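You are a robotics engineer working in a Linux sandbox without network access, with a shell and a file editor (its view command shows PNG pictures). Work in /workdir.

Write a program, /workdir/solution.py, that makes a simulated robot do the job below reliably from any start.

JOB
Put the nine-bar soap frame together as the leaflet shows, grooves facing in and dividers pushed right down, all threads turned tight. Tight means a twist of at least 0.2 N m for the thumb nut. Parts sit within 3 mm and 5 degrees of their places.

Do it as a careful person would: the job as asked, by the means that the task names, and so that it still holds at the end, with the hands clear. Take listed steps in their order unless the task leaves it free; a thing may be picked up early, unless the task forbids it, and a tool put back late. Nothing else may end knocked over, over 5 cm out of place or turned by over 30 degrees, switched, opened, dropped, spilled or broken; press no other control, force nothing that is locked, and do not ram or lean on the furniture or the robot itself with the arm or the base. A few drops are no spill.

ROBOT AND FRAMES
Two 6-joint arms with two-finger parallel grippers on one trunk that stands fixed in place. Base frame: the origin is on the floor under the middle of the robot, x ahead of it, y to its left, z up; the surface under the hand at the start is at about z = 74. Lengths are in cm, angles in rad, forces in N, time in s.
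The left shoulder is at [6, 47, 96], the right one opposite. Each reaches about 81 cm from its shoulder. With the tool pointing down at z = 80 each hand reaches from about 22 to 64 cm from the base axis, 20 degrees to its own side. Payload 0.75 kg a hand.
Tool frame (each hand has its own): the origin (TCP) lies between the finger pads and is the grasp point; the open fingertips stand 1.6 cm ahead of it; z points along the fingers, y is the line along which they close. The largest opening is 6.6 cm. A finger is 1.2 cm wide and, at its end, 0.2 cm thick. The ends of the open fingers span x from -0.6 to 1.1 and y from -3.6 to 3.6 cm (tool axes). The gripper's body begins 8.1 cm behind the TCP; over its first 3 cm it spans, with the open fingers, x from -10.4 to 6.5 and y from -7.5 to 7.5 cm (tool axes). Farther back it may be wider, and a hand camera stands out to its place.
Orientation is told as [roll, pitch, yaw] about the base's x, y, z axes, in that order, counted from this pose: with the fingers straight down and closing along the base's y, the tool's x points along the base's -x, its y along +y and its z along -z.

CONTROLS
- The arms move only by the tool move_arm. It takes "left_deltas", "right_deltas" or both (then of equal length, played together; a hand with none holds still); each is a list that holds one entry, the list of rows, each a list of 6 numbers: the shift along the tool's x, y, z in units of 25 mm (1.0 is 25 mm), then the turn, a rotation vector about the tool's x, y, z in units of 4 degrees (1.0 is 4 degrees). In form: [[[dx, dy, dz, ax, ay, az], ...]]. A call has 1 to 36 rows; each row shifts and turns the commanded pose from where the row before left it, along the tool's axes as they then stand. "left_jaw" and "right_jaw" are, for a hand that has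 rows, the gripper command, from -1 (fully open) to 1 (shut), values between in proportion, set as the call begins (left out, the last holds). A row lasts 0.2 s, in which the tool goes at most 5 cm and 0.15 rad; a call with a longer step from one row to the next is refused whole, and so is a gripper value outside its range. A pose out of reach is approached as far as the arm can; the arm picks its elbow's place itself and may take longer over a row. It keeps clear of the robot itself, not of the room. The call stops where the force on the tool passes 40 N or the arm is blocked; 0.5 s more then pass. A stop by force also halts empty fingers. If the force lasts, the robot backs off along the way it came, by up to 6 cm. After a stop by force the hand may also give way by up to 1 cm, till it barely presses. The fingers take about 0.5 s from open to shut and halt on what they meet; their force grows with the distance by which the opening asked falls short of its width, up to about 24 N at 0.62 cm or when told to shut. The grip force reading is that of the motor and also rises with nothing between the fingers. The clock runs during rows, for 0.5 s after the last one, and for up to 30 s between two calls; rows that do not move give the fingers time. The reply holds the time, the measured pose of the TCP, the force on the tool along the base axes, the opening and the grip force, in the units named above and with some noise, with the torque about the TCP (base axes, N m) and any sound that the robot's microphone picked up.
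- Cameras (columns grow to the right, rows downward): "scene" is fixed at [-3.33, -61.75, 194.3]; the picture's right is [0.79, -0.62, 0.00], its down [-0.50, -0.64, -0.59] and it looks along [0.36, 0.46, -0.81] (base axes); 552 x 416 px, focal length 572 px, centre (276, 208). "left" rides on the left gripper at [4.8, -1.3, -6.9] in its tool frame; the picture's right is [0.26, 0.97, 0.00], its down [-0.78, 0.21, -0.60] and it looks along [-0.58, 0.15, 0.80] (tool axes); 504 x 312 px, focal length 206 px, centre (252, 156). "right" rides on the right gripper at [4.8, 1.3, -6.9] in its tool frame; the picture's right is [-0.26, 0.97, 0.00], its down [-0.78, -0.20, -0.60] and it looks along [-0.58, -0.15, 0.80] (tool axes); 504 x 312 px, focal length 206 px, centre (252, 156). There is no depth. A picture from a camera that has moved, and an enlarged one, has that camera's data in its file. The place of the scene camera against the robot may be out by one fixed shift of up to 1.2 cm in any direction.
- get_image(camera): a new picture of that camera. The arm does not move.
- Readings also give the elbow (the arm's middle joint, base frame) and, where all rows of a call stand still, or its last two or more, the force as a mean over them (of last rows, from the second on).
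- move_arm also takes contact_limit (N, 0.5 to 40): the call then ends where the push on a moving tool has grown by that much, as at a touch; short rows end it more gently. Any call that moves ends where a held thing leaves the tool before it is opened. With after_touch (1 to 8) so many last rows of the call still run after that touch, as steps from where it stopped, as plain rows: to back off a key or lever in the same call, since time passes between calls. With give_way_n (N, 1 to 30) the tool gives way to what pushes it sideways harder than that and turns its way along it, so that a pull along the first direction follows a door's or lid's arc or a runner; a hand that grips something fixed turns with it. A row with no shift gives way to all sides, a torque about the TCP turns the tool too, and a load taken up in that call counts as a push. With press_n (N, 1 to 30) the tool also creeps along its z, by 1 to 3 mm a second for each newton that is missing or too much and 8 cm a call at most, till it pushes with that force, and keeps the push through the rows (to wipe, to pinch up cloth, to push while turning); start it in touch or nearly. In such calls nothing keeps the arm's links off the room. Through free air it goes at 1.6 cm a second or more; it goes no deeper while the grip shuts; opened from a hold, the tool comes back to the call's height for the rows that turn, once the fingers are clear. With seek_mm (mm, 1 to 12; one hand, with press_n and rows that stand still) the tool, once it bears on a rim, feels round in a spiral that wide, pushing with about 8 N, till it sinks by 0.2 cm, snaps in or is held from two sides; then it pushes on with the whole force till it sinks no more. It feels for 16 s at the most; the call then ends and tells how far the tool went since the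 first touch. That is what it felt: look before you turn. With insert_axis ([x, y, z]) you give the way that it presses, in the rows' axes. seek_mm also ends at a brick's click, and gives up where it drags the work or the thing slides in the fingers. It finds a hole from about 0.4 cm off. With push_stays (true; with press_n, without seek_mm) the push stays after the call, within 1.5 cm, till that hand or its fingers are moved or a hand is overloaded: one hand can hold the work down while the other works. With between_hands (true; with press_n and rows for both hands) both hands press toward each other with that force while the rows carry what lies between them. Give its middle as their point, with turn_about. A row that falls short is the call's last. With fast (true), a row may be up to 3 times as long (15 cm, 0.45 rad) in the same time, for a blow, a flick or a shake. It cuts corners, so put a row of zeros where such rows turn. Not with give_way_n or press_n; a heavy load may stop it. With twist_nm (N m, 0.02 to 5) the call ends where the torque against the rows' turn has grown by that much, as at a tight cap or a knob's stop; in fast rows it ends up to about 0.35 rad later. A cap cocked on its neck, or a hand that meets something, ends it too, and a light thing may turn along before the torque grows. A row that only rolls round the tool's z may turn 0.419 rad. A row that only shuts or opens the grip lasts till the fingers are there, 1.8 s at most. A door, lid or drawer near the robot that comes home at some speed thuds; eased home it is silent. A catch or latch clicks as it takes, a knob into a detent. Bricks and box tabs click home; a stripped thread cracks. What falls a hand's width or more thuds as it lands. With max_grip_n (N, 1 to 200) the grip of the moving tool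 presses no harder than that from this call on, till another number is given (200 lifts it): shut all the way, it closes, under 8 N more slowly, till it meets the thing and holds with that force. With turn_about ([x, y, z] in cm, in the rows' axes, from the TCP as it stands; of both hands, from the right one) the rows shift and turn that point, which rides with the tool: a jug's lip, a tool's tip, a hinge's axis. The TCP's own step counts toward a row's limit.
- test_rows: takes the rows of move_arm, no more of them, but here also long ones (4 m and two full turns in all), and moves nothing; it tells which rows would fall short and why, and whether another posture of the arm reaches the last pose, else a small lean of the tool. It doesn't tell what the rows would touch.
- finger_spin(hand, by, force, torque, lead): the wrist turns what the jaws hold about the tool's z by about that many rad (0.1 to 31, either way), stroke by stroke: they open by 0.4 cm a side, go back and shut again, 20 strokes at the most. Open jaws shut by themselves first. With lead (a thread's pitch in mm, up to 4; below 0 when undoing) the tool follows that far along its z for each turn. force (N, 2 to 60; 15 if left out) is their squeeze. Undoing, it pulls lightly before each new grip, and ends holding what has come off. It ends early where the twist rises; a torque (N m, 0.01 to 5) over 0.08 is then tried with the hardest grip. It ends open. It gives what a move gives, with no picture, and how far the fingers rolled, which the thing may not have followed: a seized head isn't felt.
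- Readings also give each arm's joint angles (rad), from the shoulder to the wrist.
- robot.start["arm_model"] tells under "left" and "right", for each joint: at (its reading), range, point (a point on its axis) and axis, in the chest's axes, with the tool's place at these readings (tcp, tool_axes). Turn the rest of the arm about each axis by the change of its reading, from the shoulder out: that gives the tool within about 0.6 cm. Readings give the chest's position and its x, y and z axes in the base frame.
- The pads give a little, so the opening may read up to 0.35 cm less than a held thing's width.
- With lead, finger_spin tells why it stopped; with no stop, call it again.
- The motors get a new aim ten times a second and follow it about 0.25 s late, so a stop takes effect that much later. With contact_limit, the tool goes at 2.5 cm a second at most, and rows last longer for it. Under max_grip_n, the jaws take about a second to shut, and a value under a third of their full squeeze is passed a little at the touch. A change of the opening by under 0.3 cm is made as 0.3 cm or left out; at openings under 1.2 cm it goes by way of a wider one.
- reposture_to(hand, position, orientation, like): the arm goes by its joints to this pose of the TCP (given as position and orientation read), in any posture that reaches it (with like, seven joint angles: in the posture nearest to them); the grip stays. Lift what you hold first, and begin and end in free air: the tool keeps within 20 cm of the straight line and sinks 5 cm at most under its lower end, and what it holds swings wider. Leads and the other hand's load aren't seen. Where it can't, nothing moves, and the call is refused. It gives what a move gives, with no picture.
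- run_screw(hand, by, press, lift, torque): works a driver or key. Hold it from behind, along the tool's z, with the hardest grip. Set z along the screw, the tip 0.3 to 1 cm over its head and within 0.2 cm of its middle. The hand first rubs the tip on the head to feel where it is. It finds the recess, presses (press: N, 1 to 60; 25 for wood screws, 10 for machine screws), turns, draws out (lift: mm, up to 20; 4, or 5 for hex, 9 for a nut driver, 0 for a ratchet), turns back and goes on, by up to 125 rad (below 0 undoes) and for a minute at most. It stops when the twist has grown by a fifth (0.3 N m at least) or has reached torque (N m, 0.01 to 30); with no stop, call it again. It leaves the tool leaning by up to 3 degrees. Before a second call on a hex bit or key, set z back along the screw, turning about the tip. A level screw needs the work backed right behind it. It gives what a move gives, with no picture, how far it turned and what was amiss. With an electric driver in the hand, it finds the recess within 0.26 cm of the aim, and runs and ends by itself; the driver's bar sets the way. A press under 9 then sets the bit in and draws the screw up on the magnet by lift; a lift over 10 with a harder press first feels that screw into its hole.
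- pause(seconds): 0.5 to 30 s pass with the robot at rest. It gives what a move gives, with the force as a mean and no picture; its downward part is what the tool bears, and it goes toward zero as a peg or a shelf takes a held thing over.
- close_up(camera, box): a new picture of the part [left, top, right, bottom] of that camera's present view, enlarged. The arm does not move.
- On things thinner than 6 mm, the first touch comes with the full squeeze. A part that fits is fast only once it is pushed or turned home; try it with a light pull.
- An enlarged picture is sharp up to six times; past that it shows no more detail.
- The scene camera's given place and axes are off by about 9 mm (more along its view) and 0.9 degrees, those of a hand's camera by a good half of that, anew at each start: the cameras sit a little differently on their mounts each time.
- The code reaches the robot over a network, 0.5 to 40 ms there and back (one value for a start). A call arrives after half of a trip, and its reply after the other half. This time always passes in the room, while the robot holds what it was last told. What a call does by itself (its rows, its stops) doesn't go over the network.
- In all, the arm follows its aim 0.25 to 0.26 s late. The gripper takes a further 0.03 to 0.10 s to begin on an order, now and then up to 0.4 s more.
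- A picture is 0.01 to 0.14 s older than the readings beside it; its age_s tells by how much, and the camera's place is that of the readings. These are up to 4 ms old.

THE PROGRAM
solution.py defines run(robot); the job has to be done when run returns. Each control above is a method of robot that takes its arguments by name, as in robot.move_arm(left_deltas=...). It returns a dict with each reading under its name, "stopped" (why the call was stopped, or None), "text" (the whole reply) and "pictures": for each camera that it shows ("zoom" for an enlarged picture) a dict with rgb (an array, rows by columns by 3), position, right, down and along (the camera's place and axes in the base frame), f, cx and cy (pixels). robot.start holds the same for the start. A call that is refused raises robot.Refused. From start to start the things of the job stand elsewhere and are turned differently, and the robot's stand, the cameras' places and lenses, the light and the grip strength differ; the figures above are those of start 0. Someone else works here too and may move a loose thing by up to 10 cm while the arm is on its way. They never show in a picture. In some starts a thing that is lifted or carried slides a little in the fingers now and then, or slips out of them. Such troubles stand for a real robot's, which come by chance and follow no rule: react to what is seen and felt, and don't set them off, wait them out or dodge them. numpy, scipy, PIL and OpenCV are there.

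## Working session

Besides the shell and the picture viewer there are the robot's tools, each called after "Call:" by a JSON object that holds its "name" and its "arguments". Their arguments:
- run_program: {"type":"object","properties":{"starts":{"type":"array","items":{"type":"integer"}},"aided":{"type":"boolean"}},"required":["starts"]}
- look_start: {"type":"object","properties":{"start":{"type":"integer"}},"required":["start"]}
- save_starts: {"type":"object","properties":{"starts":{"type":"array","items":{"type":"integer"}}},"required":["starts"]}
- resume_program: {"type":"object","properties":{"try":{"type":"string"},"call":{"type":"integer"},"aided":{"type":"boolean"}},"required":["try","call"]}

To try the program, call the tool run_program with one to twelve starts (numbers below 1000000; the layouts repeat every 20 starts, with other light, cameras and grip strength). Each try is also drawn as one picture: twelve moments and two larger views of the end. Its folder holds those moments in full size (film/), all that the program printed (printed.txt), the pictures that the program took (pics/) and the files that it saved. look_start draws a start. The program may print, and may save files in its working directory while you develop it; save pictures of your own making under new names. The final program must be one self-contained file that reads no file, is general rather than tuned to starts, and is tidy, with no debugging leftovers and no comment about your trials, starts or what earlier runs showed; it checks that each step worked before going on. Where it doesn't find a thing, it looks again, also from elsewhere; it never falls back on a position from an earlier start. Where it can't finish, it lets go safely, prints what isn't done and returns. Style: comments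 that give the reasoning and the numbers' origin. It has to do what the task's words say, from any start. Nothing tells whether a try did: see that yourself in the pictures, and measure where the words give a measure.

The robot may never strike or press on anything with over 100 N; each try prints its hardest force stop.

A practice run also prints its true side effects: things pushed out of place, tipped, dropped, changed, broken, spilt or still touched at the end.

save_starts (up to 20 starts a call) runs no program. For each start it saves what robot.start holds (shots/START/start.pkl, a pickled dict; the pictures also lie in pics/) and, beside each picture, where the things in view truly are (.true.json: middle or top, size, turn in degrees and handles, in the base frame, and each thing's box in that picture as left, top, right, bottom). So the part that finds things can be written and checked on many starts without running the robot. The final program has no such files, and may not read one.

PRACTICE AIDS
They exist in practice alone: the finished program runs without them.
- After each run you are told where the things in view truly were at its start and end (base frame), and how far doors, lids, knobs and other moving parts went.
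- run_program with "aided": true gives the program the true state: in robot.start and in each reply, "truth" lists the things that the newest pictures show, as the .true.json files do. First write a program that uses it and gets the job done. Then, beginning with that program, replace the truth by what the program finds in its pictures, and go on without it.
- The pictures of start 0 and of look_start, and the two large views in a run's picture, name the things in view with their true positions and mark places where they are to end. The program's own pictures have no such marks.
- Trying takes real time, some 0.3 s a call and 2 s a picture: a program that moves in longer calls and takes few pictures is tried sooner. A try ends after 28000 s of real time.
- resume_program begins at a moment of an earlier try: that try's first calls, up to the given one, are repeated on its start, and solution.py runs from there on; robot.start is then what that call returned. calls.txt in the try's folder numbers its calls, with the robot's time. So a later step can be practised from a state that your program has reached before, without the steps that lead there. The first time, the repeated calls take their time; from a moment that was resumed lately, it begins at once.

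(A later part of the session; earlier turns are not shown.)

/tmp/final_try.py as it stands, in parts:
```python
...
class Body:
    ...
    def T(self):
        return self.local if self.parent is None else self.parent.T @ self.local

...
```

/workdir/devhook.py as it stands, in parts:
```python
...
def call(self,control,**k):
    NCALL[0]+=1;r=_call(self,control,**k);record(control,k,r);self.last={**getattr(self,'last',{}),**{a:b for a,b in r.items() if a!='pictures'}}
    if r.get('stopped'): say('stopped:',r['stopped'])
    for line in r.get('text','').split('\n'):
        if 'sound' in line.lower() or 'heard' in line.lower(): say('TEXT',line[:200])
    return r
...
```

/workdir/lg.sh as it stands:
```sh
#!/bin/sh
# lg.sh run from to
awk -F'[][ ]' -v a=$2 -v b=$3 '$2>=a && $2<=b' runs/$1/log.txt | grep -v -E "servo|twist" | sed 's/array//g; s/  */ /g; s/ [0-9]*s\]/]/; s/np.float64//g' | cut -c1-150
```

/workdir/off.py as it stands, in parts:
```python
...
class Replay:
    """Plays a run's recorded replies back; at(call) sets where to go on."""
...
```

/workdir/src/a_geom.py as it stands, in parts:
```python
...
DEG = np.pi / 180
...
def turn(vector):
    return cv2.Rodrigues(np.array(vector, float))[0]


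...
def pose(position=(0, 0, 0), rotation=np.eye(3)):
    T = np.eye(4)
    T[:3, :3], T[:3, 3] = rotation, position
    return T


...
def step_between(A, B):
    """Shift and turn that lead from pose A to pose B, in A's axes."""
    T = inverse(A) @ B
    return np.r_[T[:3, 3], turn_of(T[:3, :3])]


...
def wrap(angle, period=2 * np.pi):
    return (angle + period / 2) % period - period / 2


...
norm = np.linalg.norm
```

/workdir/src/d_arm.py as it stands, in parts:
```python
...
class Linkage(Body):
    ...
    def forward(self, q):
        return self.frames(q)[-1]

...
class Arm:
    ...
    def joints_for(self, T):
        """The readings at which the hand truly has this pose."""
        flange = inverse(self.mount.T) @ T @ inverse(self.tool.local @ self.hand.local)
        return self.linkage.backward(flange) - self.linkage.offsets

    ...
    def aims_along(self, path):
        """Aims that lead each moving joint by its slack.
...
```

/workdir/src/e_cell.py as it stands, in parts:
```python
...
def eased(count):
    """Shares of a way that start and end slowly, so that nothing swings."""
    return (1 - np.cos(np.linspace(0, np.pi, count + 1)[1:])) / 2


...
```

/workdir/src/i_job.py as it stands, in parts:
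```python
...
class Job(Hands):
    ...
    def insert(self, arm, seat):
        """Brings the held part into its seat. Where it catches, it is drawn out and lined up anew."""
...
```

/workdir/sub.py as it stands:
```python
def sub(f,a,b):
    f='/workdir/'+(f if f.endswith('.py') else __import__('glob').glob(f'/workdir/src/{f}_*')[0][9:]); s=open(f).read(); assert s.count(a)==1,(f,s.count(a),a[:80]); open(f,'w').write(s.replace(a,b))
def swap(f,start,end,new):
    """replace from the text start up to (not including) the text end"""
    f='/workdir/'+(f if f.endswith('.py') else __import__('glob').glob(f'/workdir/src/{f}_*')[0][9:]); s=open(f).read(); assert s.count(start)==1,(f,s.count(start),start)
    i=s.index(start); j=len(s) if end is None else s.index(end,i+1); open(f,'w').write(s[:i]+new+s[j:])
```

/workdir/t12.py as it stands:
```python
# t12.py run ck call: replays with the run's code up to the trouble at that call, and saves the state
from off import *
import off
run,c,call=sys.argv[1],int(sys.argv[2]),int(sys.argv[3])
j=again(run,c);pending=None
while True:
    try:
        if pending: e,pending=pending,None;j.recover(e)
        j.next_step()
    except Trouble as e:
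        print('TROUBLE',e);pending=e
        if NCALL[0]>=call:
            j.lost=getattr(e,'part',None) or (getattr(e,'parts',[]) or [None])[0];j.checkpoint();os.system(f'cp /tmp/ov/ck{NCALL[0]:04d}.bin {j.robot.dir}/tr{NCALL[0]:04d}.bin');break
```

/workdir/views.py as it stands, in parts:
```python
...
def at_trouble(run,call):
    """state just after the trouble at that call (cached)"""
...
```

```bash
cd /workdir && cat src/d_arm.py | sed -n 1,200p; cat src/e_cell.py
```

```text
# ---------------------------------------------------------------------------------------------
# The arms: where a hand truly is, and how to bring it to a pose against the joints' friction
# ---------------------------------------------------------------------------------------------

JOINTS = [0, 1, 3, 4, 5, 6]                 # the third reading is a dummy
JOINT_AXES = np.array([Z, Y, Y, Z, Y, Z])   # with the arm stretched straight up
WIDEST = 6.6
DOWN = np.diag([-1.0, 1.0, -1.0])           # the tool's axes where the orientation reads zero
# How far each joint trails its aim while it moves, as read against commanded poses.
SLACK = np.array([2.5, 19.0, 6.0, 2.5, 3.5, 3.5]) * 1e-3
STILL = 0.25 * SLACK      # a joint that is to move less than this gets only a part of its lead
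# With the elbow straighter than this, the friction holds the hand a centimetre off in height.
LEAST_ELBOW = 0.62
# Leaning back no farther than this, the elbow stays over the robot's own platform, clear of the furniture round it.
MOST_BACKWARD = 0.38
# The readings are off by degrees, mostly in the wrist; beyond fixed offsets little is left.
JOINT_DOUBT = np.array([1.2, 1.2, 1.5, 2.5, 2.5, 2.5]) * DEG
HAND_DOUBT = doubt(0.05, 0.15)


def camera_pose(picture):
    axes = np.array([picture['right'], picture['down'], picture['along']]).T
    return pose(picture['position'], Rotation.from_matrix(axes).as_matrix())


class Linkage(Body):
    """The six joints from shoulder to TCP. What is unknown about them is an offset of each reading."""

    def __init__(self, model, parent):
        super().__init__('linkage', parent=parent)
        shoulder, elbow, wrist = (np.array(model['point'][k]) for k in (1, 3, 5))
        self.upper, self.fore, self.tip = norm(elbow - shoulder), norm(wrist - elbow), norm(model['tcp'] - wrist)
        self.bend = model['at'][3] - np.arccos((elbow - shoulder) @ (wrist - elbow) / self.upper / self.fore)
        elbow = self.upper * np.array([np.sin(self.bend), 0, np.cos(self.bend)])
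        self.links = np.array([0 * Z, 0 * Z, elbow, self.fore * Z, 0 * Z, 0 * Z])
        # One arm is the other's mirror image: its rolling joints count the other way.
        self.signs = np.where(JOINT_AXES[:, 2] > 0, np.sign(model['axis'][0][2]), 1.0)
        self.limits = np.sort(np.array(model['range'])[JOINTS] * self.signs[:, None], axis=1)
        self.read, self.offsets = np.zeros(6), np.zeros(6)

    def frames(self, q):
        frames = [np.eye(4)]
        for link, axis, angle in zip(self.links, JOINT_AXES, q):
            frames.append(frames[-1] @ pose(link, turn(axis * angle)))
        return frames[1:] + [frames[-1] @ pose(self.tip * Z)]

    def forward(self, q):
        return self.frames(q)[-1]

    def backward(self, T):
        """Joint angles for a pose, elbow up and wrist bent down; beyond reach, the elbow comes out straight."""
        wrist = T[:3, 3] - self.tip * T[:3, 2]
        elbow = np.arccos(np.clip((wrist @ wrist - self.upper ** 2 - self.fore ** 2) / (2 * self.upper * self.fore), -1, 1))
        swing = np.arctan2(wrist[1], wrist[0])
        lean = (np.arctan2(norm(wrist[:2]), wrist[2])
                - np.arctan2(self.fore * np.sin(elbow), self.upper + self.fore * np.cos(elbow)))
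        R = turn(-Y * (lean + elbow)) @ turn(-Z * swing) @ T[:3, :3]
        return np.array([swing, lean - self.bend, elbow + self.bend, np.arctan2(R[1, 2], R[0, 2]),
                         np.arccos(np.clip(R[2, 2], -1, 1)), np.arctan2(R[2, 1], -R[2, 0])])

    def state(self):
        return self.offsets

    def restate(self, state, step):
        self.offsets = state + step
        self.local = self.forward(self.read + self.offsets)

    def twists(self):
        *frames, T = self.frames(self.read + self.offsets)
        axes = np.array([F[:3, :3] @ axis for F, axis in zip(frames, JOINT_AXES)])
        shifts = np.cross(axes, T[:3, 3] - np.array([F[:3, 3] for F in frames]))
        return np.c_[shifts @ T[:3, :3], axes @ T[:3, :3]].T


class Arm:
    def __init__(self, name, start, belief):
        self.name, self.belief = name, belief
        model = start['arm_model'][name]
        chest = pose(start['chest position'], np.array(start['chest axes']).T)
        self.shoulder = chest @ pose(model['point'][1])
        self.mount = Body('mount', self.shoulder)
        self.side = np.sign(self.mount.at[1])
        self.linkage = Linkage(model, self.mount)
        self.tool = Body('tool', parent=self.linkage)
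        self.hand = Body('hand', parent=self.tool)
        self.fingers = [Body(kind, parent=self.hand) for kind in ('finger+', 'finger-')]
        self.links = [Body('link', parent=self.mount) for _ in range(2)]
        self.bodies = [self.hand] + self.fingers + self.links
        self.turret = Body('turret', self.shoulder)
        belief.reset(self.hand, HAND_DOUBT)
        self.take(start)
        self.aim = self.q
        self.camera_as_read = inverse(self.hand.T) @ camera_pose(start['pictures'][name])
        self.camera = Body('camera', self.camera_as_read, self.hand)
        self.calibration = {self.mount: doubt(0.2, 0.2), self.linkage: JOINT_DOUBT,
                            self.tool: doubt(0.15, 0.6), self.camera: doubt(0.35, 0.5)}
        self.held, self.grip, self.hold = None, None, 0.0     # what it holds, how, and at what opening
        self.goal, self.failures = None, []                   # the hand pose now worked at, and those that went wrong

    @property
    def q(self):
        return self.linkage.read

    def read_pose(self, reply):
        """The TCP as read, from the shoulder. Orientation and joint angles are each noisy, so both are used."""
        axes = Rotation.from_euler('xyz', reply[self.name + '_orientation']).as_matrix() @ DOWN
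        T = inverse(self.shoulder) @ pose(reply[self.name + '_position'], axes)
        by_joints = self.linkage.forward(np.array(reply[self.name + '_joint angles'])[JOINTS] * self.linkage.signs)
        return T @ pose(rotation=turn(0.4 * step_between(T, by_joints)[3:]))

    def take(self, reply):
        self.width, self.torque = reply[self.name + '_grip_width'], np.array(reply[self.name + '_ft_torque'])
        self.move_to(self.read_pose(reply))

    def take_picture(self, picture):
        """A picture's camera pose is free of noise, which makes it the better reading."""
        self.move_to(inverse(self.shoulder) @ camera_pose(picture) @ inverse(self.camera_as_read))

    def move_to(self, T):
        """The part of the hand's error that no offset explains fades as the arm travels."""
        q = self.linkage.backward(T)
        kept = np.exp(-norm(q - self.q) / 0.8)
        self.belief.loosen(self.hand, HAND_DOUBT * np.sqrt(1 - kept ** 2), kept)
        self.hand.local = step_pose(kept * step_between(np.eye(4), self.hand.local))
        self.stand(q, self.width)

    def stand(self, q, width):
        """Sets the models of hand, links and fingers to these readings."""
        self.linkage.read, self.width = q, width
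        self.linkage.restate(self.linkage.offsets, 0.0)
        frames = self.linkage.frames(q + self.linkage.offsets)
        self.links[0].local, self.links[1].local = frames[1] @ pose(rotation=turn(Y * self.linkage.bend)), frames[2]
        for finger, side in zip(self.fingers, (1, -1)):
            finger.local = pose(side * width / 2 * Y)

    def pose_at(self, q):
        return self.mount.T @ self.linkage.forward(q + self.linkage.offsets) @ self.tool.local @ self.hand.local

    def joints_for(self, T):
        """The readings at which the hand truly has this pose."""
        flange = inverse(self.mount.T) @ T @ inverse(self.tool.local @ self.hand.local)
        return self.linkage.backward(flange) - self.linkage.offsets

    def margin(self, q):
        """How far (rad) the nearest limit is; the wrist has to stay bent so that it doesn't flip."""
        low, high = self.linkage.limits.T
        return min(np.min(q - low) - 0.05, np.min(high - q) - 0.05, q[1] + MOST_BACKWARD, q[2] - LEAST_ELBOW,
                   q[4] - 0.2, 2.0 - abs(q[3]))

    def within_reach(self, T):
        """The pose, drawn level toward the shoulder if the arm would be too straight there."""
        links = self.linkage
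        longest = abs(links.upper + links.fore * np.exp(1j * (LEAST_ELBOW + 0.03 + links.offsets[2] - links.bend)))
        wrist = T[:3, 3] - links.tip * T[:3, 2] - self.mount.at
        beyond = norm(wrist[:2]) - np.sqrt(max(longest ** 2 - wrist[2] ** 2, 1.0))
        return shifted(T, -max(beyond, 0) * unit(wrist * (1, 1, 0)))

    def gap_at(self, q, obstacles, width=None, table=True, loaded=True):
        """The least distance from the arm, and from what it holds, to obstacles if it stood at q."""
        with posed([(self, q, self.width if width is None else width)]):
            movers = [self.hand] + self.fingers + ([self.held] if self.held and loaded else [])
            obstacles = [body for body in obstacles if body not in movers + self.links]
            least = gap(self.links, [body for body in obstacles if body is not self.turret], table)
            return gap(movers, obstacles, table, least)

    def path_to(self, T, pace):
        start = self.hand.T
        shift, turning = T[:3, 3] - start[:3, 3], step_between(start, T)[3:]
        count = int(max(norm(shift) / pace, norm(turning) / 0.07)) + 1
        return [self.joints_for(pose(start[:3, 3] + share * shift, start[:3, :3] @ turn(share * turning)))
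                for share in eased(count)]

    def aims_along(self, path):
        """Aims that lead each moving joint by its slack.

        The first only takes the slack up. The last gives it back, as a joint left under tension creeps on.
        """
        aims, at = [], self.q
        lead = np.zeros(6)
        for q in path:
            way = np.clip((q - at) / STILL, -1, 1)
            lead = lead + way * SLACK - np.abs(way) * lead
            aims += [q + lead] if aims else [at + lead, q + lead]
            at = q
        return aims + [aims[-1], at]

    def rows_to(self, aims, fast):
        """The rows of move_arm, each with the aim that it ends at; steps over a row's limits are split."""
        rows, last = [], self.aim
        for aim in aims:
            step = step_between(self.linkage.forward(last), self.linkage.forward(aim))
            n = int(max(norm(step[:3]) / 4.5, norm(step[3:]) / (0.4 if fast else 0.135))) + 1
            between = np.linspace(last, aim, n + 1)
            for a, b in zip(between, between[1:]):
                step = step_between(self.linkage.forward(a), self.linkage.forward(b))
                rows.append(((step / np.repeat((2.5, 4 * DEG), 3)).tolist(), b))
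            last = aim
        return rows


# ---------------------------------------------------------------------------------------------
# The robot at its table: moving and looking
# ---------------------------------------------------------------------------------------------

PARKED = np.array([-0.25, -0.25, 1.85, 0.0, 1.54, 0.0])    # hand down, 30 cm out and 25 cm over the table
CLEARANCES = (2.2, 1.2)     # wanted and least: on its way the hand strays from its path by up to a centimetre


class Trouble(Exception):
    """A step didn't work out. The text says what was seen or felt; the parts, if any, have to be found anew."""

    def __init__(self, text, *parts):
        super().__init__(text)
        self.parts = list(parts)


class Lost(Trouble):
    def __init__(self, part):
        super().__init__(f'a {part.kind} is not where it was', part)


def sight(azimuth, dip):
    return np.array([np.cos(azimuth) * np.cos(dip), np.sin(azimuth) * np.cos(dip), -np.sin(dip)])


def eased(count):
    """Shares of a way that start and end slowly, so that nothing swings."""
    return (1 - np.cos(np.linspace(0, np.pi, count + 1)[1:])) / 2


class Cell:
    def __init__(self, robot):
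        self.robot, self.belief = robot, Belief()
        self.arms = [Arm(name, robot.start, self.belief) for name in ('left', 'right')]
        self.scene_camera = Body('camera', camera_pose(robot.start['pictures']['scene']))
        self.calibration = {self.scene_camera: doubt((0.8, 0.8, 1.2), 0.8)} | self.arms[0].calibration | self.arms[1].calibration
        self.distrust(1.0)
        self.cameras = {arm.camera: arm.name for arm in self.arms} | {self.scene_camera: 'scene'}
        self.lenses = {camera: View(robot.start['pictures'][name], camera) for camera, name in self.cameras.items()}
        self.things, self.backdrop = [], []
        # Furniture may stand on either side of the robot's platform, so the arms stay out of there.
        self.keep_off = [Body('room', flat(20.0, 0, TABLE_Z))]
        self.trunk = [Body('platform')] + [arm.turret for arm in self.arms]

    def distrust(self, share):
        """Adds this share of the first doubt about the arms' readings and the cameras' places."""
        for body, doubts in self.calibration.items():
            self.belief.loosen(body, share * doubts)

    def other(self, arm):
        return self.arms[arm is self.arms[0]]

    @property
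    def scene(self):
        return self.things + self.arms[0].bodies + self.arms[1].bodies + self.trunk + self.backdrop

    @property
    def obstacles(self):
        return [body for body in self.scene if body not in self.backdrop] + self.keep_off

    def call(self, control, **arguments):
        try:
            reply = getattr(self.robot, control)(**arguments)
        except self.robot.Refused as refusal:
            raise Trouble(f'the robot refused a call: {refusal}') from refusal
        if 'left_joint angles' in reply:
            for arm in self.arms:
                arm.take(reply)
        return reply

    def play(self, aims, widths=(), rest=1, fast=False):
        """Runs one or both arms through their aims. Gives the reason if the robot stopped on the way."""
        rows = {arm: arm.rows_to(own, fast) for arm, own in aims.items()}
        count = max(map(len, rows.values())) + rest
        for arm, own in rows.items():
            own += [([0.0] * 6, own[-1][1] if own else arm.aim)] * (count - len(own))
        for first in range(0, count, 36):
            arguments = {arm.name + '_deltas': [[row for row, _ in own[first:first + 36]]] for arm, own in rows.items()}
            for arm, width in dict(widths).items():
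                arguments[arm.name + '_jaw'] = float(np.clip(1 - 2 * width / WIDEST, -1, 1))
            stopped = self.call('move_arm', **arguments, fast=fast)['stopped']
            for arm, own in rows.items():
                arm.aim = arm.q if stopped else own[first:first + 36][-1][1]
            if stopped:
                return stopped
        return None

    def follow(self, paths, widths=(), fast=False):
        """Leads arms along paths of joint angles through free air."""
        stopped = self.play({arm: arm.aims_along(path) for arm, path in paths.items()}, widths, 0, fast)
        if stopped:
            raise Trouble(f'the arm was stopped: {stopped}')
        for arm in paths:
            # The robot's own aim can't be read. Where the arm comes to rest tells what it must be.
            arm.aim = arm.aim + 0.6 * (arm.q - arm.aim)

    def line(self, arm, T, pace=1.5, widths=()):
        """Moves the hand straight to a pose, by pace cm a row."""
        self.follow({arm: arm.path_to(T, pace)}, widths)

    def settle(self, arm, T, within=0.1):
        """Corrects till the hand is at a pose, to so many cm sideways; height and turn matter less."""
        for _ in range(6):
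            miss = step_between(shifted(np.eye(4), arm.hand.at), pose(T[:3, 3], T[:3, :3] @ arm.hand.T[:3, :3].T))
            if norm(miss[:2]) < within and abs(miss[2]) < 2.2 * within and norm(miss[3:]) < 0.1 * within:
                break
            self.follow({arm: [arm.joints_for(T)]})
        if norm(miss[:2]) > 0.5 or abs(miss[2]) > 1.0:
            raise Trouble(f'the {arm.name} hand stays {norm(miss[:3]):.1f} cm short of {np.round(T[:3, 3])}')

    def jaws(self, arm, width):
        self.play({arm: []}, {arm: width}, rest=4)

    def route(self, arm, T, height):
        """Joint angles along a way up to a height, across and down to a pose; None if the arm can't follow it.

        The hand turns about the vertical, so that a held thing stays level, the way round that its wrist allows.
        """
        start = arm.hand.T
        change = Rotation.from_matrix(T[:3, :3] @ start[:3, :3].T).as_quat()
        short = wrap(2 * np.arctan2(change[2], change[3]))
        tilt = turn_of(turn(-Z * short) @ T[:3, :3] @ start[:3, :3].T)
        a, d = start[:3, 3], T[:3, 3]
        b, c = (np.r_[p[:2], max(p[2], height)] for p in (a, d))
        for yaw in (short, short - np.copysign(2 * np.pi, short)):
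            legs = np.array([norm(b - a) / 2.0, max(norm(c - b) / 3.0, np.hypot(yaw, norm(tilt)) / 0.09), norm(d - c) / 2.0])
            knots = np.r_[0, np.cumsum(legs + 1e-6)]
            path = []
            for along in eased(int(knots[-1]) + 2) * knots[-1]:
                share = np.interp(along, knots, (0, 0, 1, 1))
                place = [np.interp(along, knots, column) for column in np.array([a, b, c, d]).T]
                axes = turn(Z * yaw * share) @ turn(tilt * share) @ start[:3, :3]
                path.append(arm.joints_for(arm.within_reach(pose(place, axes))))
            smooth = np.abs(np.diff([arm.q] + path, axis=0)).max() < 0.6
            if smooth and min(map(arm.margin, path)) > min(arm.margin(arm.q), 0) - 0.03:
                return path
        return None

    def is_clear(self, arm, path, ends, clearance):
        """Whether the arm and its load keep a clearance all along a path, or less only above its tight ends.

        Each test tells how far nothing can be hit, and the next one is made there.
        """
        path = np.array([arm.q] + path)
        poses = [arm.pose_at(q) for q in path]
        shifts = np.diff([T[:3, 3] for T in poses], axis=0)
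        # Nothing that the hand carries lies more than 15 cm from the TCP.
        swings = 15.0 * np.array([norm(step_between(A, B)[3:]) for A, B in zip(poses, poses[1:])])
        way, across = (np.r_[0, np.cumsum(norm(shifts * axes, axis=1) + swings + 1e-6)] for axes in (1, (1, 1, 0)))
        along = 0.5
        while along < way[-1]:
            done = np.interp(along, way, across)
            needed = min(clearance, *(np.minimum(ends, 0.8) - 0.25 + 0.4 * np.array([done, across[-1] - done])))
            spare = arm.gap_at(np.array([np.interp(along, way, joint) for joint in path.T]), self.obstacles) - needed
            if spare < 0:
                return False
            along += spare + 0.6
        return True

    def clear_way(self, arm, T, clearances=CLEARANCES):
        """The lowest way to a pose that keeps the arm and its load clear; None if there is none."""
        ends = arm.gap_at(arm.q, self.obstacles), arm.gap_at(arm.joints_for(T), self.obstacles)
        lowest = min(arm.hand.at[2], T[2, 3])
        heights = [lowest] + [h for h in TABLE_Z + np.array([12, 15, 18, 21, 25, 31]) if h > lowest]
        for clearance, height in itertools.product(clearances, heights) if ends[1] > 0 else ():
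            path = self.route(arm, T, height)
            if path and self.is_clear(arm, path, ends, clearance):
                return path
        return None

    def travel(self, arm, T, widths=()):
        """Takes the hand to a pose. The other arm makes room if it has to; failing that, both draw back first."""
        other = self.other(arm)
        path = self.clear_way(arm, T, CLEARANCES[:1])
        if not path or not other.held and min(arm.gap_at(q, other.bodies, table=False) for q in path[::-3]) < 3.0:
            if not other.held:
                self.park(other)
            path = self.clear_way(arm, T)
        for parked in (arm, other):
            if not path and self.park(parked):
                path = self.clear_way(arm, T)
        if not path:
            raise Trouble(f'the {arm.name} arm has no clear way to {np.round(T[:3, 3])}')
        self.follow({arm: path}, widths)

    def park(self, arm):
        """Draws an arm back and up on its own side, with the wrist in the middle of its range. Gives whether it moved."""
        q = PARKED * (arm.side, 1, 1, 1, 1, 1)
        T = shifted(arm.hand.T, arm.pose_at(q)[:3, 3] - arm.hand.at) if arm.held else arm.pose_at(q)
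        if norm(step_between(arm.hand.T, T) * (1, 1, 1, 10, 10, 10)) < 3.0:
            return False
        path = self.clear_way(arm, T)
        # Where the wrist can't follow a straight way, the hand backs out a little and goes on by the joints.
        for out in () if path else (12.0 * Z, -8.0 * arm.hand.T[:3, 2], 8.0 * arm.side * Y, 0 * Z):
            way = arm.path_to(arm.within_reach(shifted(arm.hand.T, out)), 2.0)
            way += list(way[-1] + np.outer(eased(int(np.abs(q - way[-1]).max() / 0.07) + 2), q - way[-1]))
            if not path and self.is_clear(arm, way, (arm.gap_at(arm.q, self.obstacles), 5.0), CLEARANCES[1]):
                path = way
        if path:
            self.follow({arm: path})
        return bool(path)

    def picture(self, camera, points=None):
        """A picture, enlarged to the points if any are given; None where they are out of view."""
        name = self.cameras[camera]
        if points is None:
            picture = self.call('get_image', camera=name)['pictures'][name]
        else:
            lens = self.lenses[camera]
            in_camera = apply(inverse(camera.T), points)
            pixels = lens.pixels(in_camera[in_camera[:, 2] > 2.0])
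            if not lens.inside(pixels).any():
                return None
            pixels = pixels[lens.inside(pixels, -20)]
            low, high = np.maximum(pixels.min(0) - 5, 0), np.minimum(pixels.max(0) + 5, lens.size)
            half = lens.size * np.clip(np.max((high - low) / lens.size), 1 / 6, 1) / 2
            middle = np.clip((low + high) / 2, half, lens.size - half)
            picture = self.call('close_up', camera=name, box=np.r_[middle - half, middle + half].tolist())['pictures']['zoom']
        for arm in self.arms:
            if arm.camera is camera:
                arm.take_picture(picture)
        return View(picture, camera, self.stance())

    def stance(self):
        return [(arm, arm.q, arm.width) for arm in self.arms]

    def with_load(self, body, but=()):
        """A body and the things that sit in it."""
        return [body] + [thing for thing in self.things if thing.parent is body and thing not in but]

    def fit(self, views, subjects=()):
        """Fits everything to some pictures. Gives the support of each subject that is in view.

        What doesn't fit is left out of the update, so that it can't drag the rest along.
        """
        bodies = self.things + [finger for arm in self.arms for finger in arm.fingers if any(
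            view.camera is arm.camera and view.stance[self.arms.index(arm)][2] > 6.4 for view in views)]
        before = self.belief.saved()
        marked = self.belief.update(views, bodies, self.scene)
        groups = {body: self.with_load(body, subjects) for body in bodies}
        supports = {body: support(marked, group) for body, group in groups.items()}
        misfits = [body for body, own in supports.items() if own.count and own.share < FITTING]
        if any(body in subjects or supports[body].count > 30 for body in misfits):
            self.belief.restore(before)
            strays = [thing for body in misfits for thing in groups[body]]
            self.belief.update(views, [body for body in bodies if body not in strays], self.scene)
        return {body: supports[body] for body in subjects if supports[body].count >= 12}

    def vantage(self, arm, target, distance, sights, keep_off=()):
        """The handiest pose that has the target between the open fingertips, seen along one of the sights."""
        eye = arm.camera.local[:3, 3]
        line = unit(np.array([0.6, 0, 1.6]) - eye)
        poses = []
        for rank, sight in enumerate(sights):
            nearest = Rotation.align_vectors([sight], [line])[0].as_matrix()
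            for roll in np.arange(0, 360, 20) * DEG:
                axes = turn(sight * roll) @ nearest
                T = pose(target - distance * sight - axes @ eye, axes)
                q = arm.joints_for(T)
                if arm.margin(q) > 0.05:
                    poses.append((0.15 * rank + 2 * (1 + axes[2, 2]) + 0.1 * np.abs(q - arm.q).max(), q, T))
        for _, q, T in sorted(poses, key=lambda entry: entry[0])[:40]:
            if arm.gap_at(q, self.obstacles + list(keep_off), WIDEST) > 2.5:
                return T
        return None
```

```bash
cd /workdir && ./lg.sh 032_start150 560 604 | head -50; grep -l "steps farther" runs/*/log.txt; ls runs/032_start150/*.bin | tail -8; cat off.py | head -60; cat views.py
```

```text
[561] stand by left 0.71 False
[561] stand by left 0.61 False
[561] stand by left 0.46 False
[561] stand by left 0.46 False
[561] stand by left 0.36 False
[561] stand by left 0.11 False
[561] stand by left -0.14 False
[561] stand by left -0.14 True
[563] judged {base: ([ 0.78, 0.77, 1352. ]), cross divider: ([ 0.92, 0.9 , 233. ])}
[563] over cross divider [-0.2 0.03 7.41 -0.19 -0.04 7.65]
[566] judged {base: ([ 0.78, 0.77, 1178. ]), cross divider: ([ 0.9 , 0.89, 225. ])}
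[566] over cross divider [-0.18 0.08 4.5 -0.18 0.14 4.61]
[572] judged {base: ([ 0.82, 0.81, 1155. ]), cross divider: ([ 0.89, 0.83, 201. ])}
[572] entered [-0.1 0.02 2.7 -0.1 0.06 2.91]
[574] down [-0.01 -0.15 0.1 -0.01 -0.16 0.14]
[579] judged {base: ([ 0.79, 0.76, 1355. ]), cross divider: ([ 0.82, 0.53, 290. ])}
[579] seated cross divider [-0.12 -0.09 0.22 -0.12 -0.11 0.21] TRUE [32.8, 6.3, 78.1] y1.0 t0
[579] checkpoint t 1289.0
[579] plan bar left 0.1 True [-0.35 0. 1.8 ] [180. 0. 0.]
[584] judged {base: ([ 0.92, 0.89, 136. ]), bar: ([ 0.95, 0.89, 44. ])}
[587] judged {base: ([ 0.9 , 0.86, 73. ]), bar: ([ 0.86, 0.84, 42. ])}
[590] TROUBLE the robot refused a call: row 22 steps farther than a row can; nothing moved
[591] plan bar left 0.1 True [0.35 0. 1.8 ] [ 0. 180. 0.]
[593] TROUBLE the left arm has no clear way to [38. 37. 84.]
[594] plan bar left 0.6 True [-0.35 0. 1.8 ] [180. 0. 0.]
[597] judged {base: ([ 0.74, 0.64, 55. ]), bar: ([ 0.6 , 0.58, 30. ])}
[600] judged {base: ([ 0.61, 0.47, 88. ]), bar: ([ 0.92, 0.89, 26. ])}
[603] TROUBLE the robot refused a call: row 13 steps farther than a row can; nothing moved
[604] plan bar left 0.7 True [0.35 0. 1.8 ] [ 0. 180. 0.]
runs/032_start150/log.txt
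runs/032_start150/tr0590.bin
runs/032_start150/tr0593.bin
runs/032_start150/tr0603.bin
runs/032_start150/tr0607.bin
runs/032_start150/tr0617.bin
runs/032_start150/tr0620.bin
runs/032_start150/tr0632.bin
runs/032_start150/tr0635.bin
# offline: load a checkpoint as `job`
import glob,os,sys
_src=''.join(open(f).read() for f in sorted(glob.glob(os.environ.get('SRC','/workdir/src')+'/[a-y]_*.py')))+open('/workdir/devhook.py').read().replace("open('log.txt','w')","sys.stdout")
exec(compile(_src,'sol','exec'))
def ck(run,call): return load_job(open(glob.glob(f'/workdir/runs/*{run}*/ck{call:04d}.bin')[0],'rb').read(),None)
OFFLINE=True
from PIL import Image
class Done(Exception): pass
class Replay:
    """Plays a run's recorded replies back; at(call) sets where to go on."""
    def __init__(s,run):
        s.dir=sorted(glob.glob(f'/workdir/runs/*{run}*'))[-1];s.log={};f=open(s.dir+'/replies.pkl','rb');s.sums=None;s.stop=1e9
        while True:
            try: e=pickle.load(f)
            except EOFError: break
            s.log[e[0] if e[1]!='start' else 'start']=e
    def full(s,r):
        if s.sums is None and r['pictures']:
            p=s.dir+'/sums.pkl'
            if not os.path.exists(p): pickle.dump({int(np.asarray(Image.open(f).convert('RGB')).sum()):f for f in glob.glob(s.dir+'/pics/*.png')},open(p,'wb'))
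            s.sums=pickle.load(open(p,'rb'))
        return {**r,'pictures':{n:{**p,'rgb':np.asarray(Image.open(s.sums[p['rgb']]).convert('RGB'))} for n,p in r['pictures'].items()}}
    @property
    def start(s): return s.full(s.log['start'][3])
    def __getattr__(s,n):
        def f(**k):
            e=s.log.get(NCALL[0])
            if not e or e[1]!=n or NCALL[0]>s.stop: raise Done(f'{NCALL[0]}: asked {n}, recorded {e and e[1]}')
            return s.full(e[3])
        return f
def again(run,call=0,stop=1e9):
    """The job as at a checkpoint, with a robot that replays the run; overlays go to /tmp/ov."""
    r=Replay(run);r.stop=stop;os.makedirs('/tmp/ov',exist_ok=True);os.chdir('/tmp/ov');os.system('rm -f /tmp/ov/*')
    if not call: NCALL[0]=0;return Job(r)
    return load_job(open(f'{r.dir}/ck{call:04d}.bin','rb').read(),r)
def cks(run): return [int(f[-8:-4]) for f in sorted(glob.glob(f'/workdir/runs/*{run}*/ck*.bin'))]
Replay.Refused=ZeroDivisionError
def upgrade(j):
    if not hasattr(j,'twists'): j.twists={}
    if not hasattr(j,'trunk'):
        for a in j.arms: a.turret=Body('turret',a.shoulder);a.goal=None;a.failures=[]
        j.trunk=[Body('platform')]+[a.turret for a in j.arms];j.backdrop=[Body('floor',flat(j.front,0,74))]
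# views.py: helper: the job at a trouble, with the pictures that its relocation took
from off import *
import off
def at_trouble(run,call):
    """state just after the trouble at that call (cached)"""
    r=Replay(run);p=f'{r.dir}/tr{call:04d}.bin'
    os.makedirs('/tmp/ov',exist_ok=True);os.chdir('/tmp/ov')
    if not os.path.exists(p):
        src=f'/workdir/old/src_{run[:3]}'
        os.system(f'cd /workdir; SRC={src} python3 t12.py {run} {max(c for c in cks(run) if c<call)} {call} > /dev/null')
    j=load_job(open(p,'rb').read(),r)
    for k,v in dict(heading={},searches=0).items(): j.__dict__.setdefault(k,v)
    return j,r
def recorded_views(j,r,last):
    cams={v:k for k,v in j.cameras.items()};views=[]
    while NCALL[0]<last:
        e=r.log[NCALL[0]+1]
        if e[1] in('get_image','close_up'):
            p=list(j.call(e[1],**e[2])['pictures'].values())[0];cam=cams[e[2]['camera']]
            for arm in j.arms:
                if arm.camera is cam: arm.take_picture(p)
            views.append(View(p,cam,j.stance()));views[-1].n=NCALL[0]
        else: j.call(e[1])
    return views
def truth(j,kind): return [(t['centre'],t['yaw'],t['tilt']) for t in truth_list(j.last) if KIND.get(t['name'])==kind]
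def case(run,call,last):
    j,r=at_trouble(run,call);lost=j.lost or next(a.held for a in j.arms if a.held)
    for a in j.arms:
        if a.held is lost: lost.hand_to(None);a.held=None
    j.seated[lost.kind]=[None if p is lost else p for p in j.seated[lost.kind]]
    j.drop(lost);j.distrust(.08);views=recorded_views(j,r,last);j.take_in(views,j.things)
    return j,views,lost
```

```bash
cd /workdir && OPENBLAS_NUM_THREADS=1 python3 - <<'E'
from views import *
j,r=at_trouble('032_start150',590)
a=j.arms[0]
print(a.q,a.aim,a.linkage.limits.T, a.hand.at,a.held)
for n in range(584,591):
    e=r.log.get(n)
    if e: print(n,e[1],{k:(len(v[0]) if 'deltas' in k else v) for k,v in e[2].items()},e[3].get('left_joint angles'),e[3].get('left_position'))
E
```

```text
[-1.81  0.65  0.73  0.7   2.19  2.78] [-1.22  0.47  1.36  0.41  1.59  2.16] [[-3.05 -1.82  0.03 -3.05 -1.83 -3.05]
 [ 3.05  1.22  3.11  3.05  2.2   3.05]] [  5.91   1.89 107.7 ] None
584 get_image {'camera': 'left'} None None
585 move_arm {'left_deltas': 36, 'left_jaw': -1.0, 'fast': False} [1.871, 0.469, 0.0, 0.89, -0.745, 2.159, -3.053] [4.94, 5.54, 112.13]
586 move_arm {'left_deltas': 10, 'left_jaw': -1.0, 'fast': False} [1.805, 0.627, 0.0, 0.756, -0.705, 2.196, -2.813] [6.28, 3.02, 108.14]
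587 get_image {'camera': 'left'} None None
588 move_arm {'left_deltas': 36, 'left_jaw': -0.030303030303030276, 'fast': False} [1.826, 0.627, 0.0, 0.756, -0.709, 2.194, -2.834] [5.4, 2.95, 108.16]
589 move_arm {'left_deltas': 13, 'left_jaw': -0.030303030303030276, 'fast': False} [1.806, 0.651, 0.0, 0.737, -0.696, 2.192, -2.777] [6.05, 2.52, 107.37]
```

```bash
cd /workdir && OPENBLAS_NUM_THREADS=1 python3 - <<'E'
from views import *
r=Replay('032_start150')
for n in range(576,591):
    e=r.log.get(n)
    if e: print(n,e[1],{k:(len(v[0]) if 'deltas' in k else v) for k,v in e[2].items() if k!='box'},e[3].get('left_joint angles'),e[3].get('left_position'),e[3].get('stopped'))
for n in range(500,584):
    e=r.log.get(n)
    if e and 'left_deltas' in e[2]: print(n,len(e[2]['left_deltas'][0]),e[3].get('left_joint angles'),e[3].get('left_position'),e[3]['text'][:0])
print(r.log[582][3]['text'][:600])
E
```

```text
576 move_arm {'right_deltas': 7, 'fast': False} [1.691, 0.377, 0.0, 1.112, -0.74, 2.091, -3.056] [13.07, 8.25, 110.59] None
577 move_arm {'right_deltas': 6, 'right_jaw': -1.0, 'fast': False} [1.691, 0.375, 0.0, 1.112, -0.74, 2.091, -3.058] [13.07, 8.26, 110.6] None
578 close_up {'camera': 'right'} None None None
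579 close_up {'camera': 'scene'} None None None
580 move_arm {'right_deltas': 36, 'fast': False} [1.691, 0.374, 0.0, 1.112, -0.74, 2.091, -3.058] [13.08, 8.28, 110.71] None
581 move_arm {'right_deltas': 2, 'fast': False} [1.691, 0.374, 0.0, 1.112, -0.74, 2.091, -3.058] [13.08, 8.28, 110.71] None
582 move_arm {'left_deltas': 36, 'left_jaw': -1.0, 'fast': False} [1.691, 0.374, 0.0, 1.112, -0.735, 2.124, -3.058] [12.86, 8.91, 110.86] None
583 move_arm {'left_deltas': 10, 'left_jaw': -1.0, 'fast': False} [1.62, 0.426, 0.0, 1.063, -0.616, 2.025, -2.676] [14.34, 6.39, 107.97] None
584 get_image {'camera': 'left'} None None None
585 move_arm {'left_deltas': 36, 'left_jaw': -1.0, 'fast': False} [1.871, 0.469, 0.0, 0.89, -0.745, 2.159, -3.053] [4.94, 5.54, 112.13] None
586 move_arm {'left_deltas': 10, 'left_jaw': -1.0, 'fast': False} [1.805, 0.627, 0.0, 0.756, -0.705, 2.196, -2.813] [6.28, 3.02, 108.14] None
587 get_image {'camera': 'left'} None None None
588 move_arm {'left_deltas': 36, 'left_jaw': -0.030303030303030276, 'fast': False} [1.826, 0.627, 0.0, 0.756, -0.709, 2.194, -2.834] [5.4, 2.95, 108.16] None
589 move_arm {'left_deltas': 13, 'left_jaw': -0.030303030303030276, 'fast': False} [1.806, 0.651, 0.0, 0.737, -0.696, 2.192, -2.777] [6.05, 2.52, 107.37] None
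505 19 [1.192, 0.225, 0.0, 1.339, -0.072, 1.213, -0.29] [25.61, 1.39, 105.44] 
510 13 [1.477, 0.522, 0.0, 1.176, -0.761, 1.22, -0.291] [24.07, -6.47, 100.81] 
512 6 [1.44, 0.579, 0.0, 1.162, -0.789, 1.157, -0.271] [26.26, -7.51, 98.68] 
514 4 [1.44, 0.585, 0.0, 1.157, -0.787, 1.157, -0.272] [26.24, -7.63, 98.49] 
515 6 [1.407, 0.658, 0.0, 1.103, -0.785, 1.126, -0.283] [28.11, -8.7, 96.27] 
516 4 [1.407, 0.658, 0.0, 1.103, -0.787, 1.124, -0.286] [28.14, -8.72, 96.31] 
521 33 [1.325, 0.581, 0.0, 1.223, -0.614, 1.826, -2.34] [27.09, 8.92, 96.66] 
526 5 [1.328, 0.578, 0.0, 1.222, -0.632, 1.838, -2.346] [27.16, 9.04, 97.15] 
536 4 [1.326, 0.576, 0.0, 1.222, -0.632, 1.838, -2.346] [27.17, 9.05, 97.19] 
537 7 [1.356, 0.62, 0.0, 1.072, -0.641, 1.936, -2.389] [26.08, 7.21, 99.35] 
538 6 [1.391, 0.723, 0.0, 0.801, -0.681, 2.093, -2.482] [24.73, 4.68, 102.07] 
539 36 [1.395, 0.593, 0.0, 0.78, -0.738, 2.189, -2.592] [24.22, 7.46, 109.34] 
540 15 [1.388, 0.593, 0.0, 0.78, -0.744, 2.192, -2.553] [24.42, 7.6, 109.39] 
542 29 [1.688, 0.391, 0.0, 1.107, -0.738, 2.091, -3.054] [13.15, 7.99, 110.13] 
582 36 [1.691, 0.374, 0.0, 1.112, -0.735, 2.124, -3.058] [12.86, 8.91, 110.86] 
583 10 [1.62, 0.426, 0.0, 1.063, -0.616, 2.025, -2.676] [14.34, 6.39, 107.97] 
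t: 1308.5
left_position: [12.86, 8.91, 110.86]
left_orientation: [-0.799, -0.262, 1.894]
left_wrist_force: [-0.6, -3.4, -0.2]
left_ft_torque: [-0.18, -0.03, -0.12]
left_grip_width: 6.58
left_grasp_force: 0.1
left_joint angles: [1.691, 0.374, 0.0, 1.112, -0.735, 2.124, -3.058]
left_elbow: [4.01, 30.61, 121.81]
left hand out of reach, approached as far as the arm can: row 1 (row 1: joint 6 at its end (1 is at the shoulder); short by 2.2 cm and 0.07 rad)
right_position: [33.49, -40.23, 105.79]
right_orientation: [0.031, -0.012, 0.249]
right_wrist_force: [0.2, -0.5, 0.8]
right_ft_torque: [-0.03, 0
```

```bash
cd /workdir && OPENBLAS_NUM_THREADS=1 python3 - <<'E'
from views import *
import glob
for d in sorted(glob.glob('/workdir/runs/03[012]_*')):
    r=Replay(d.split('/')[-1]);out=[]
    for n,e in r.log.items():
        if n!='start' and 'out of reach' in e[3].get('text',''):
            l=[l for l in e[3]['text'].split('\n') if 'out of reach' in l][0]
            out.append((n,l[l.find('can:')+5:][:110]))
    if out: print(d[-12:],len(out),out[:3])
r=Replay('032_start150')
for n in (537,538,539,540,541,542,581,582,583):
    e=r.log[n];print(n,e[3].get('t'),[l[:250] for l in e[3]['text'].split('\n') if 'reach' in l])
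E
```

```text
031_start122 1 [(520, "row 1 (row 1: the arm can't take that pose from this posture; short by 0.0 cm and 0.07 rad)")]
032_start150 38 [(539, 'row 6 (row 6: joint 5 at its end (1 is at the shoulder); short by 2.6 cm and 0.0 rad)'), (540, 'row 1 (row 1: joint 5 at its end (1 is at the shoulder); short by 0.5 cm and 0.052 rad)'), (542, 'row 7 (row 7: joint 6 at its end (1 is at the shoulder); short by 0.8 cm and 0.052 rad)')]
537 1224.4 []
538 1226.2 []
539 1228.1 ['left hand out of reach, approached as far as the arm can: row 6 (row 6: joint 5 at its end (1 is at the shoulder); short by 2.6 cm and 0.0 rad)']
540 1228.8 ['left hand out of reach, approached as far as the arm can: row 1 (row 1: joint 5 at its end (1 is at the shoulder); short by 0.5 cm and 0.052 rad)']
541 1236.5 []
542 1239.2 ['left hand out of reach, approached as far as the arm can: row 7 (row 7: joint 6 at its end (1 is at the shoulder); short by 0.8 cm and 0.052 rad)']
581 1307.6 []
582 1308.5 ['left hand out of reach, approached as far as the arm can: row 1 (row 1: joint 6 at its end (1 is at the shoulder); short by 2.2 cm and 0.07 rad)']
583 1311.0 []
```

```bash
cd /workdir && python3 - <<'E'
from sub import *
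swap('d',"    def path_to(self, T, pace):","    def aims_along(self, path):",'''    def kept_in_range(self, path, last):
        """A path of joint angles that goes on from the last ones without a jump by a full turn, and stops at the limits."""
        low, high = self.linkage.limits.T
        return [last := np.clip(last + wrap(q - last), low + 0.03, high - 0.03) for q in path]

    def path_to(self, T, pace):
        start = self.hand.T
        shift, turning = T[:3, 3] - start[:3, 3], step_between(start, T)[3:]
        count = int(max(norm(shift) / pace, norm(turning) / 0.07)) + 1
        return self.kept_in_range([self.joints_for(pose(start[:3, 3] + share * shift, start[:3, :3] @ turn(share * turning)))
                                   for share in eased(count)], self.q)

''')
s=open('src/d_arm.py').read()
i=s.index("        rows, last = [], self.aim\n")
s=s[:i]+'''        rows, last, aims = [], self.aim, self.kept_in_range(aims, self.aim)
        while aims:
            step = step_between(self.linkage.forward(last), self.linkage.forward(aims[0]))
            if norm(step[:3]) > 4.5 or norm(step[3:]) > (0.4 if fast else 0.135):
                aims.insert(0, (last + aims[0]) / 2)
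            else:
                last = aims.pop(0)
                rows.append(((step / np.repeat((2.5, 4 * DEG), 3)).tolist(), last))
        return rows
'''
open('src/d_arm.py','w').write(s)
sub('e',"""            stopped = self.call('move_arm', **arguments, fast=fast)['stopped']
""","""            reply = self.call('move_arm', **arguments, fast=fast)
            # A row that falls short ends the call too, though it isn't told as a stop.
            stopped = reply['stopped'] or 'out of reach' in reply['text'] and 'a pose was out of reach'
""")
E
grep -n "def wrap" -A3 src/a_geom.py; cat sub.py; ./lg.sh 032_start140 82 260 | grep -v -E "stand by|judged|over " | head -50
```

```text
70:def wrap(angle, period=2 * np.pi):
71-    return (angle + period / 2) % period - period / 2
72-
73-
def sub(f,a,b):
    f='/workdir/'+(f if f.endswith('.py') else __import__('glob').glob(f'/workdir/src/{f}_*')[0][9:]); s=open(f).read(); assert s.count(a)==1,(f,s.count(a),a[:80]); open(f,'w').write(s.replace(a,b))
def swap(f,start,end,new):
    """replace from the text start up to (not including) the text end"""
    f='/workdir/'+(f if f.endswith('.py') else __import__('glob').glob(f'/workdir/src/{f}_*')[0][9:]); s=open(f).read(); assert s.count(start)==1,(f,s.count(start),start)
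    i=s.index(start); j=len(s) if end is None else s.index(end,i+1); open(f,'w').write(s[:i]+new+s[j:])
[82] gone long divider
[82] gone long divider
[82] relocated side []
[82] FOUND side [50.04 26.65 79.71] x [-0.67 0.74 -0.02] z [-0.74 -0.67 -0.03] TRUE [49.8, 26.3, 79.7] y-48.0 t88
[82] FOUND long divider [49.29 31.1 76.92] x [-0.04 1. 0. ] z [-0.06 -0. 1. ] TRUE [49.1, 30.8, 76.9] y-88.0 t3
[82] FOUND long divider [45.69 30.98 76.95] x [-0.04 1. -0. ] z [-0.05 -0. 1. ] TRUE [45.5, 30.7, 76.9] y-88.0 t2
[82] base goal False []
[82] plan side left 0.3 True [0.35 0. 4.25] [ 0. 180. 0.]
[85] grooves [(12.0), (21.5)]
[92] shut side 1.02 [ 0.08 -0.01 -0. ] [0. 0.01 0.13]
[112] entered [-0.05 0.07 3.29 -0.05 0.11 3.24]
[114] down [-0.03 0.15 0. -0.03 0.13 0.1 ]
[120] seated side [-0.04 0.1 0.04 -0.04 0.05 0.03] TRUE [38.7, 9.5, 77.9] y0.0 t0
[120] checkpoint t 280.2
[122] wider side [ 0.01 0.06 73. ] [ 0.91 0.89 68. ]
[123] grooves [(3.0), (27.0)]
[128] shut side 4.55 [ 0.03 -0. 0.05] [ 0.14 0.31 -0.06]
[139] wider side [ 0.5 0.37 119. ] [ 0.67 0.42 102. ]
[146] shut side 1.02 [ 0.07 -0.04 0.02] [ 0.07 -0.09 -0.18]
[150] checkpoint t 362.4
[150] plan side right 1.4 True [3.56 0. 4.27] [ -0. -172. -0.]
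[159] in hand [0.24 0.21 0.24 0.38 0.58 0.4 0.27 0.29 0.27]
[162] TROUBLE a side is not where it was
[164] plan side right 4.4 True [3.56 0. 4.27] [ -0. -172. -0.]
[171] in hand [0.25 0.23 0.24 0.36 0.59 0.39 0.32 0.31 0.28]
[174] wider side [ 0.5 0.05 724. ] [ 0.53 0.18 750. ]
[174] TROUBLE a side is not where it was
[175] plan side right 5.8 False [3.56 0. 4.27] [ -0. -172. -0.]
[190] put down side [39.11 -1.36 78.29] TRUE [38.7, -1.6, 78.3] y0.0 t180
[190] checkpoint t 446.1
[190] plan side right 0.4 True [0.65 0. 4.25] [180. 0. 0.]
[195] grooves [(30.0), (24.5)]
[195] TROUBLE the side has its grooves on the other side
[200] plan side right 0.4 True [-0.35 0. 4.25] [180. 0. 0.]
[204] grooves [(21.5), (22.5)]
[209] shut side 1.02 [ 0.05 -0.03 0.05] [ 0.18 0.14 -0.19]
[228] entered [-0.02 -0.12 3.17 -0.02 -0.12 3.26]
[230] down [0.01 0.39 0.46 0.01 0.25 0.3 ]
[233] down seen [0.07 0.21 0.44 0.07 0.26 0.35]
[245] entered [ 0.01 -0.09 3.58 0.01 -0.13 3.63]
[247] down [-0. 0.49 0.46 -0. 0.61 0.35]
[250] down seen [0.06 0.21 0.43 0.06 0.63 0.34]
```

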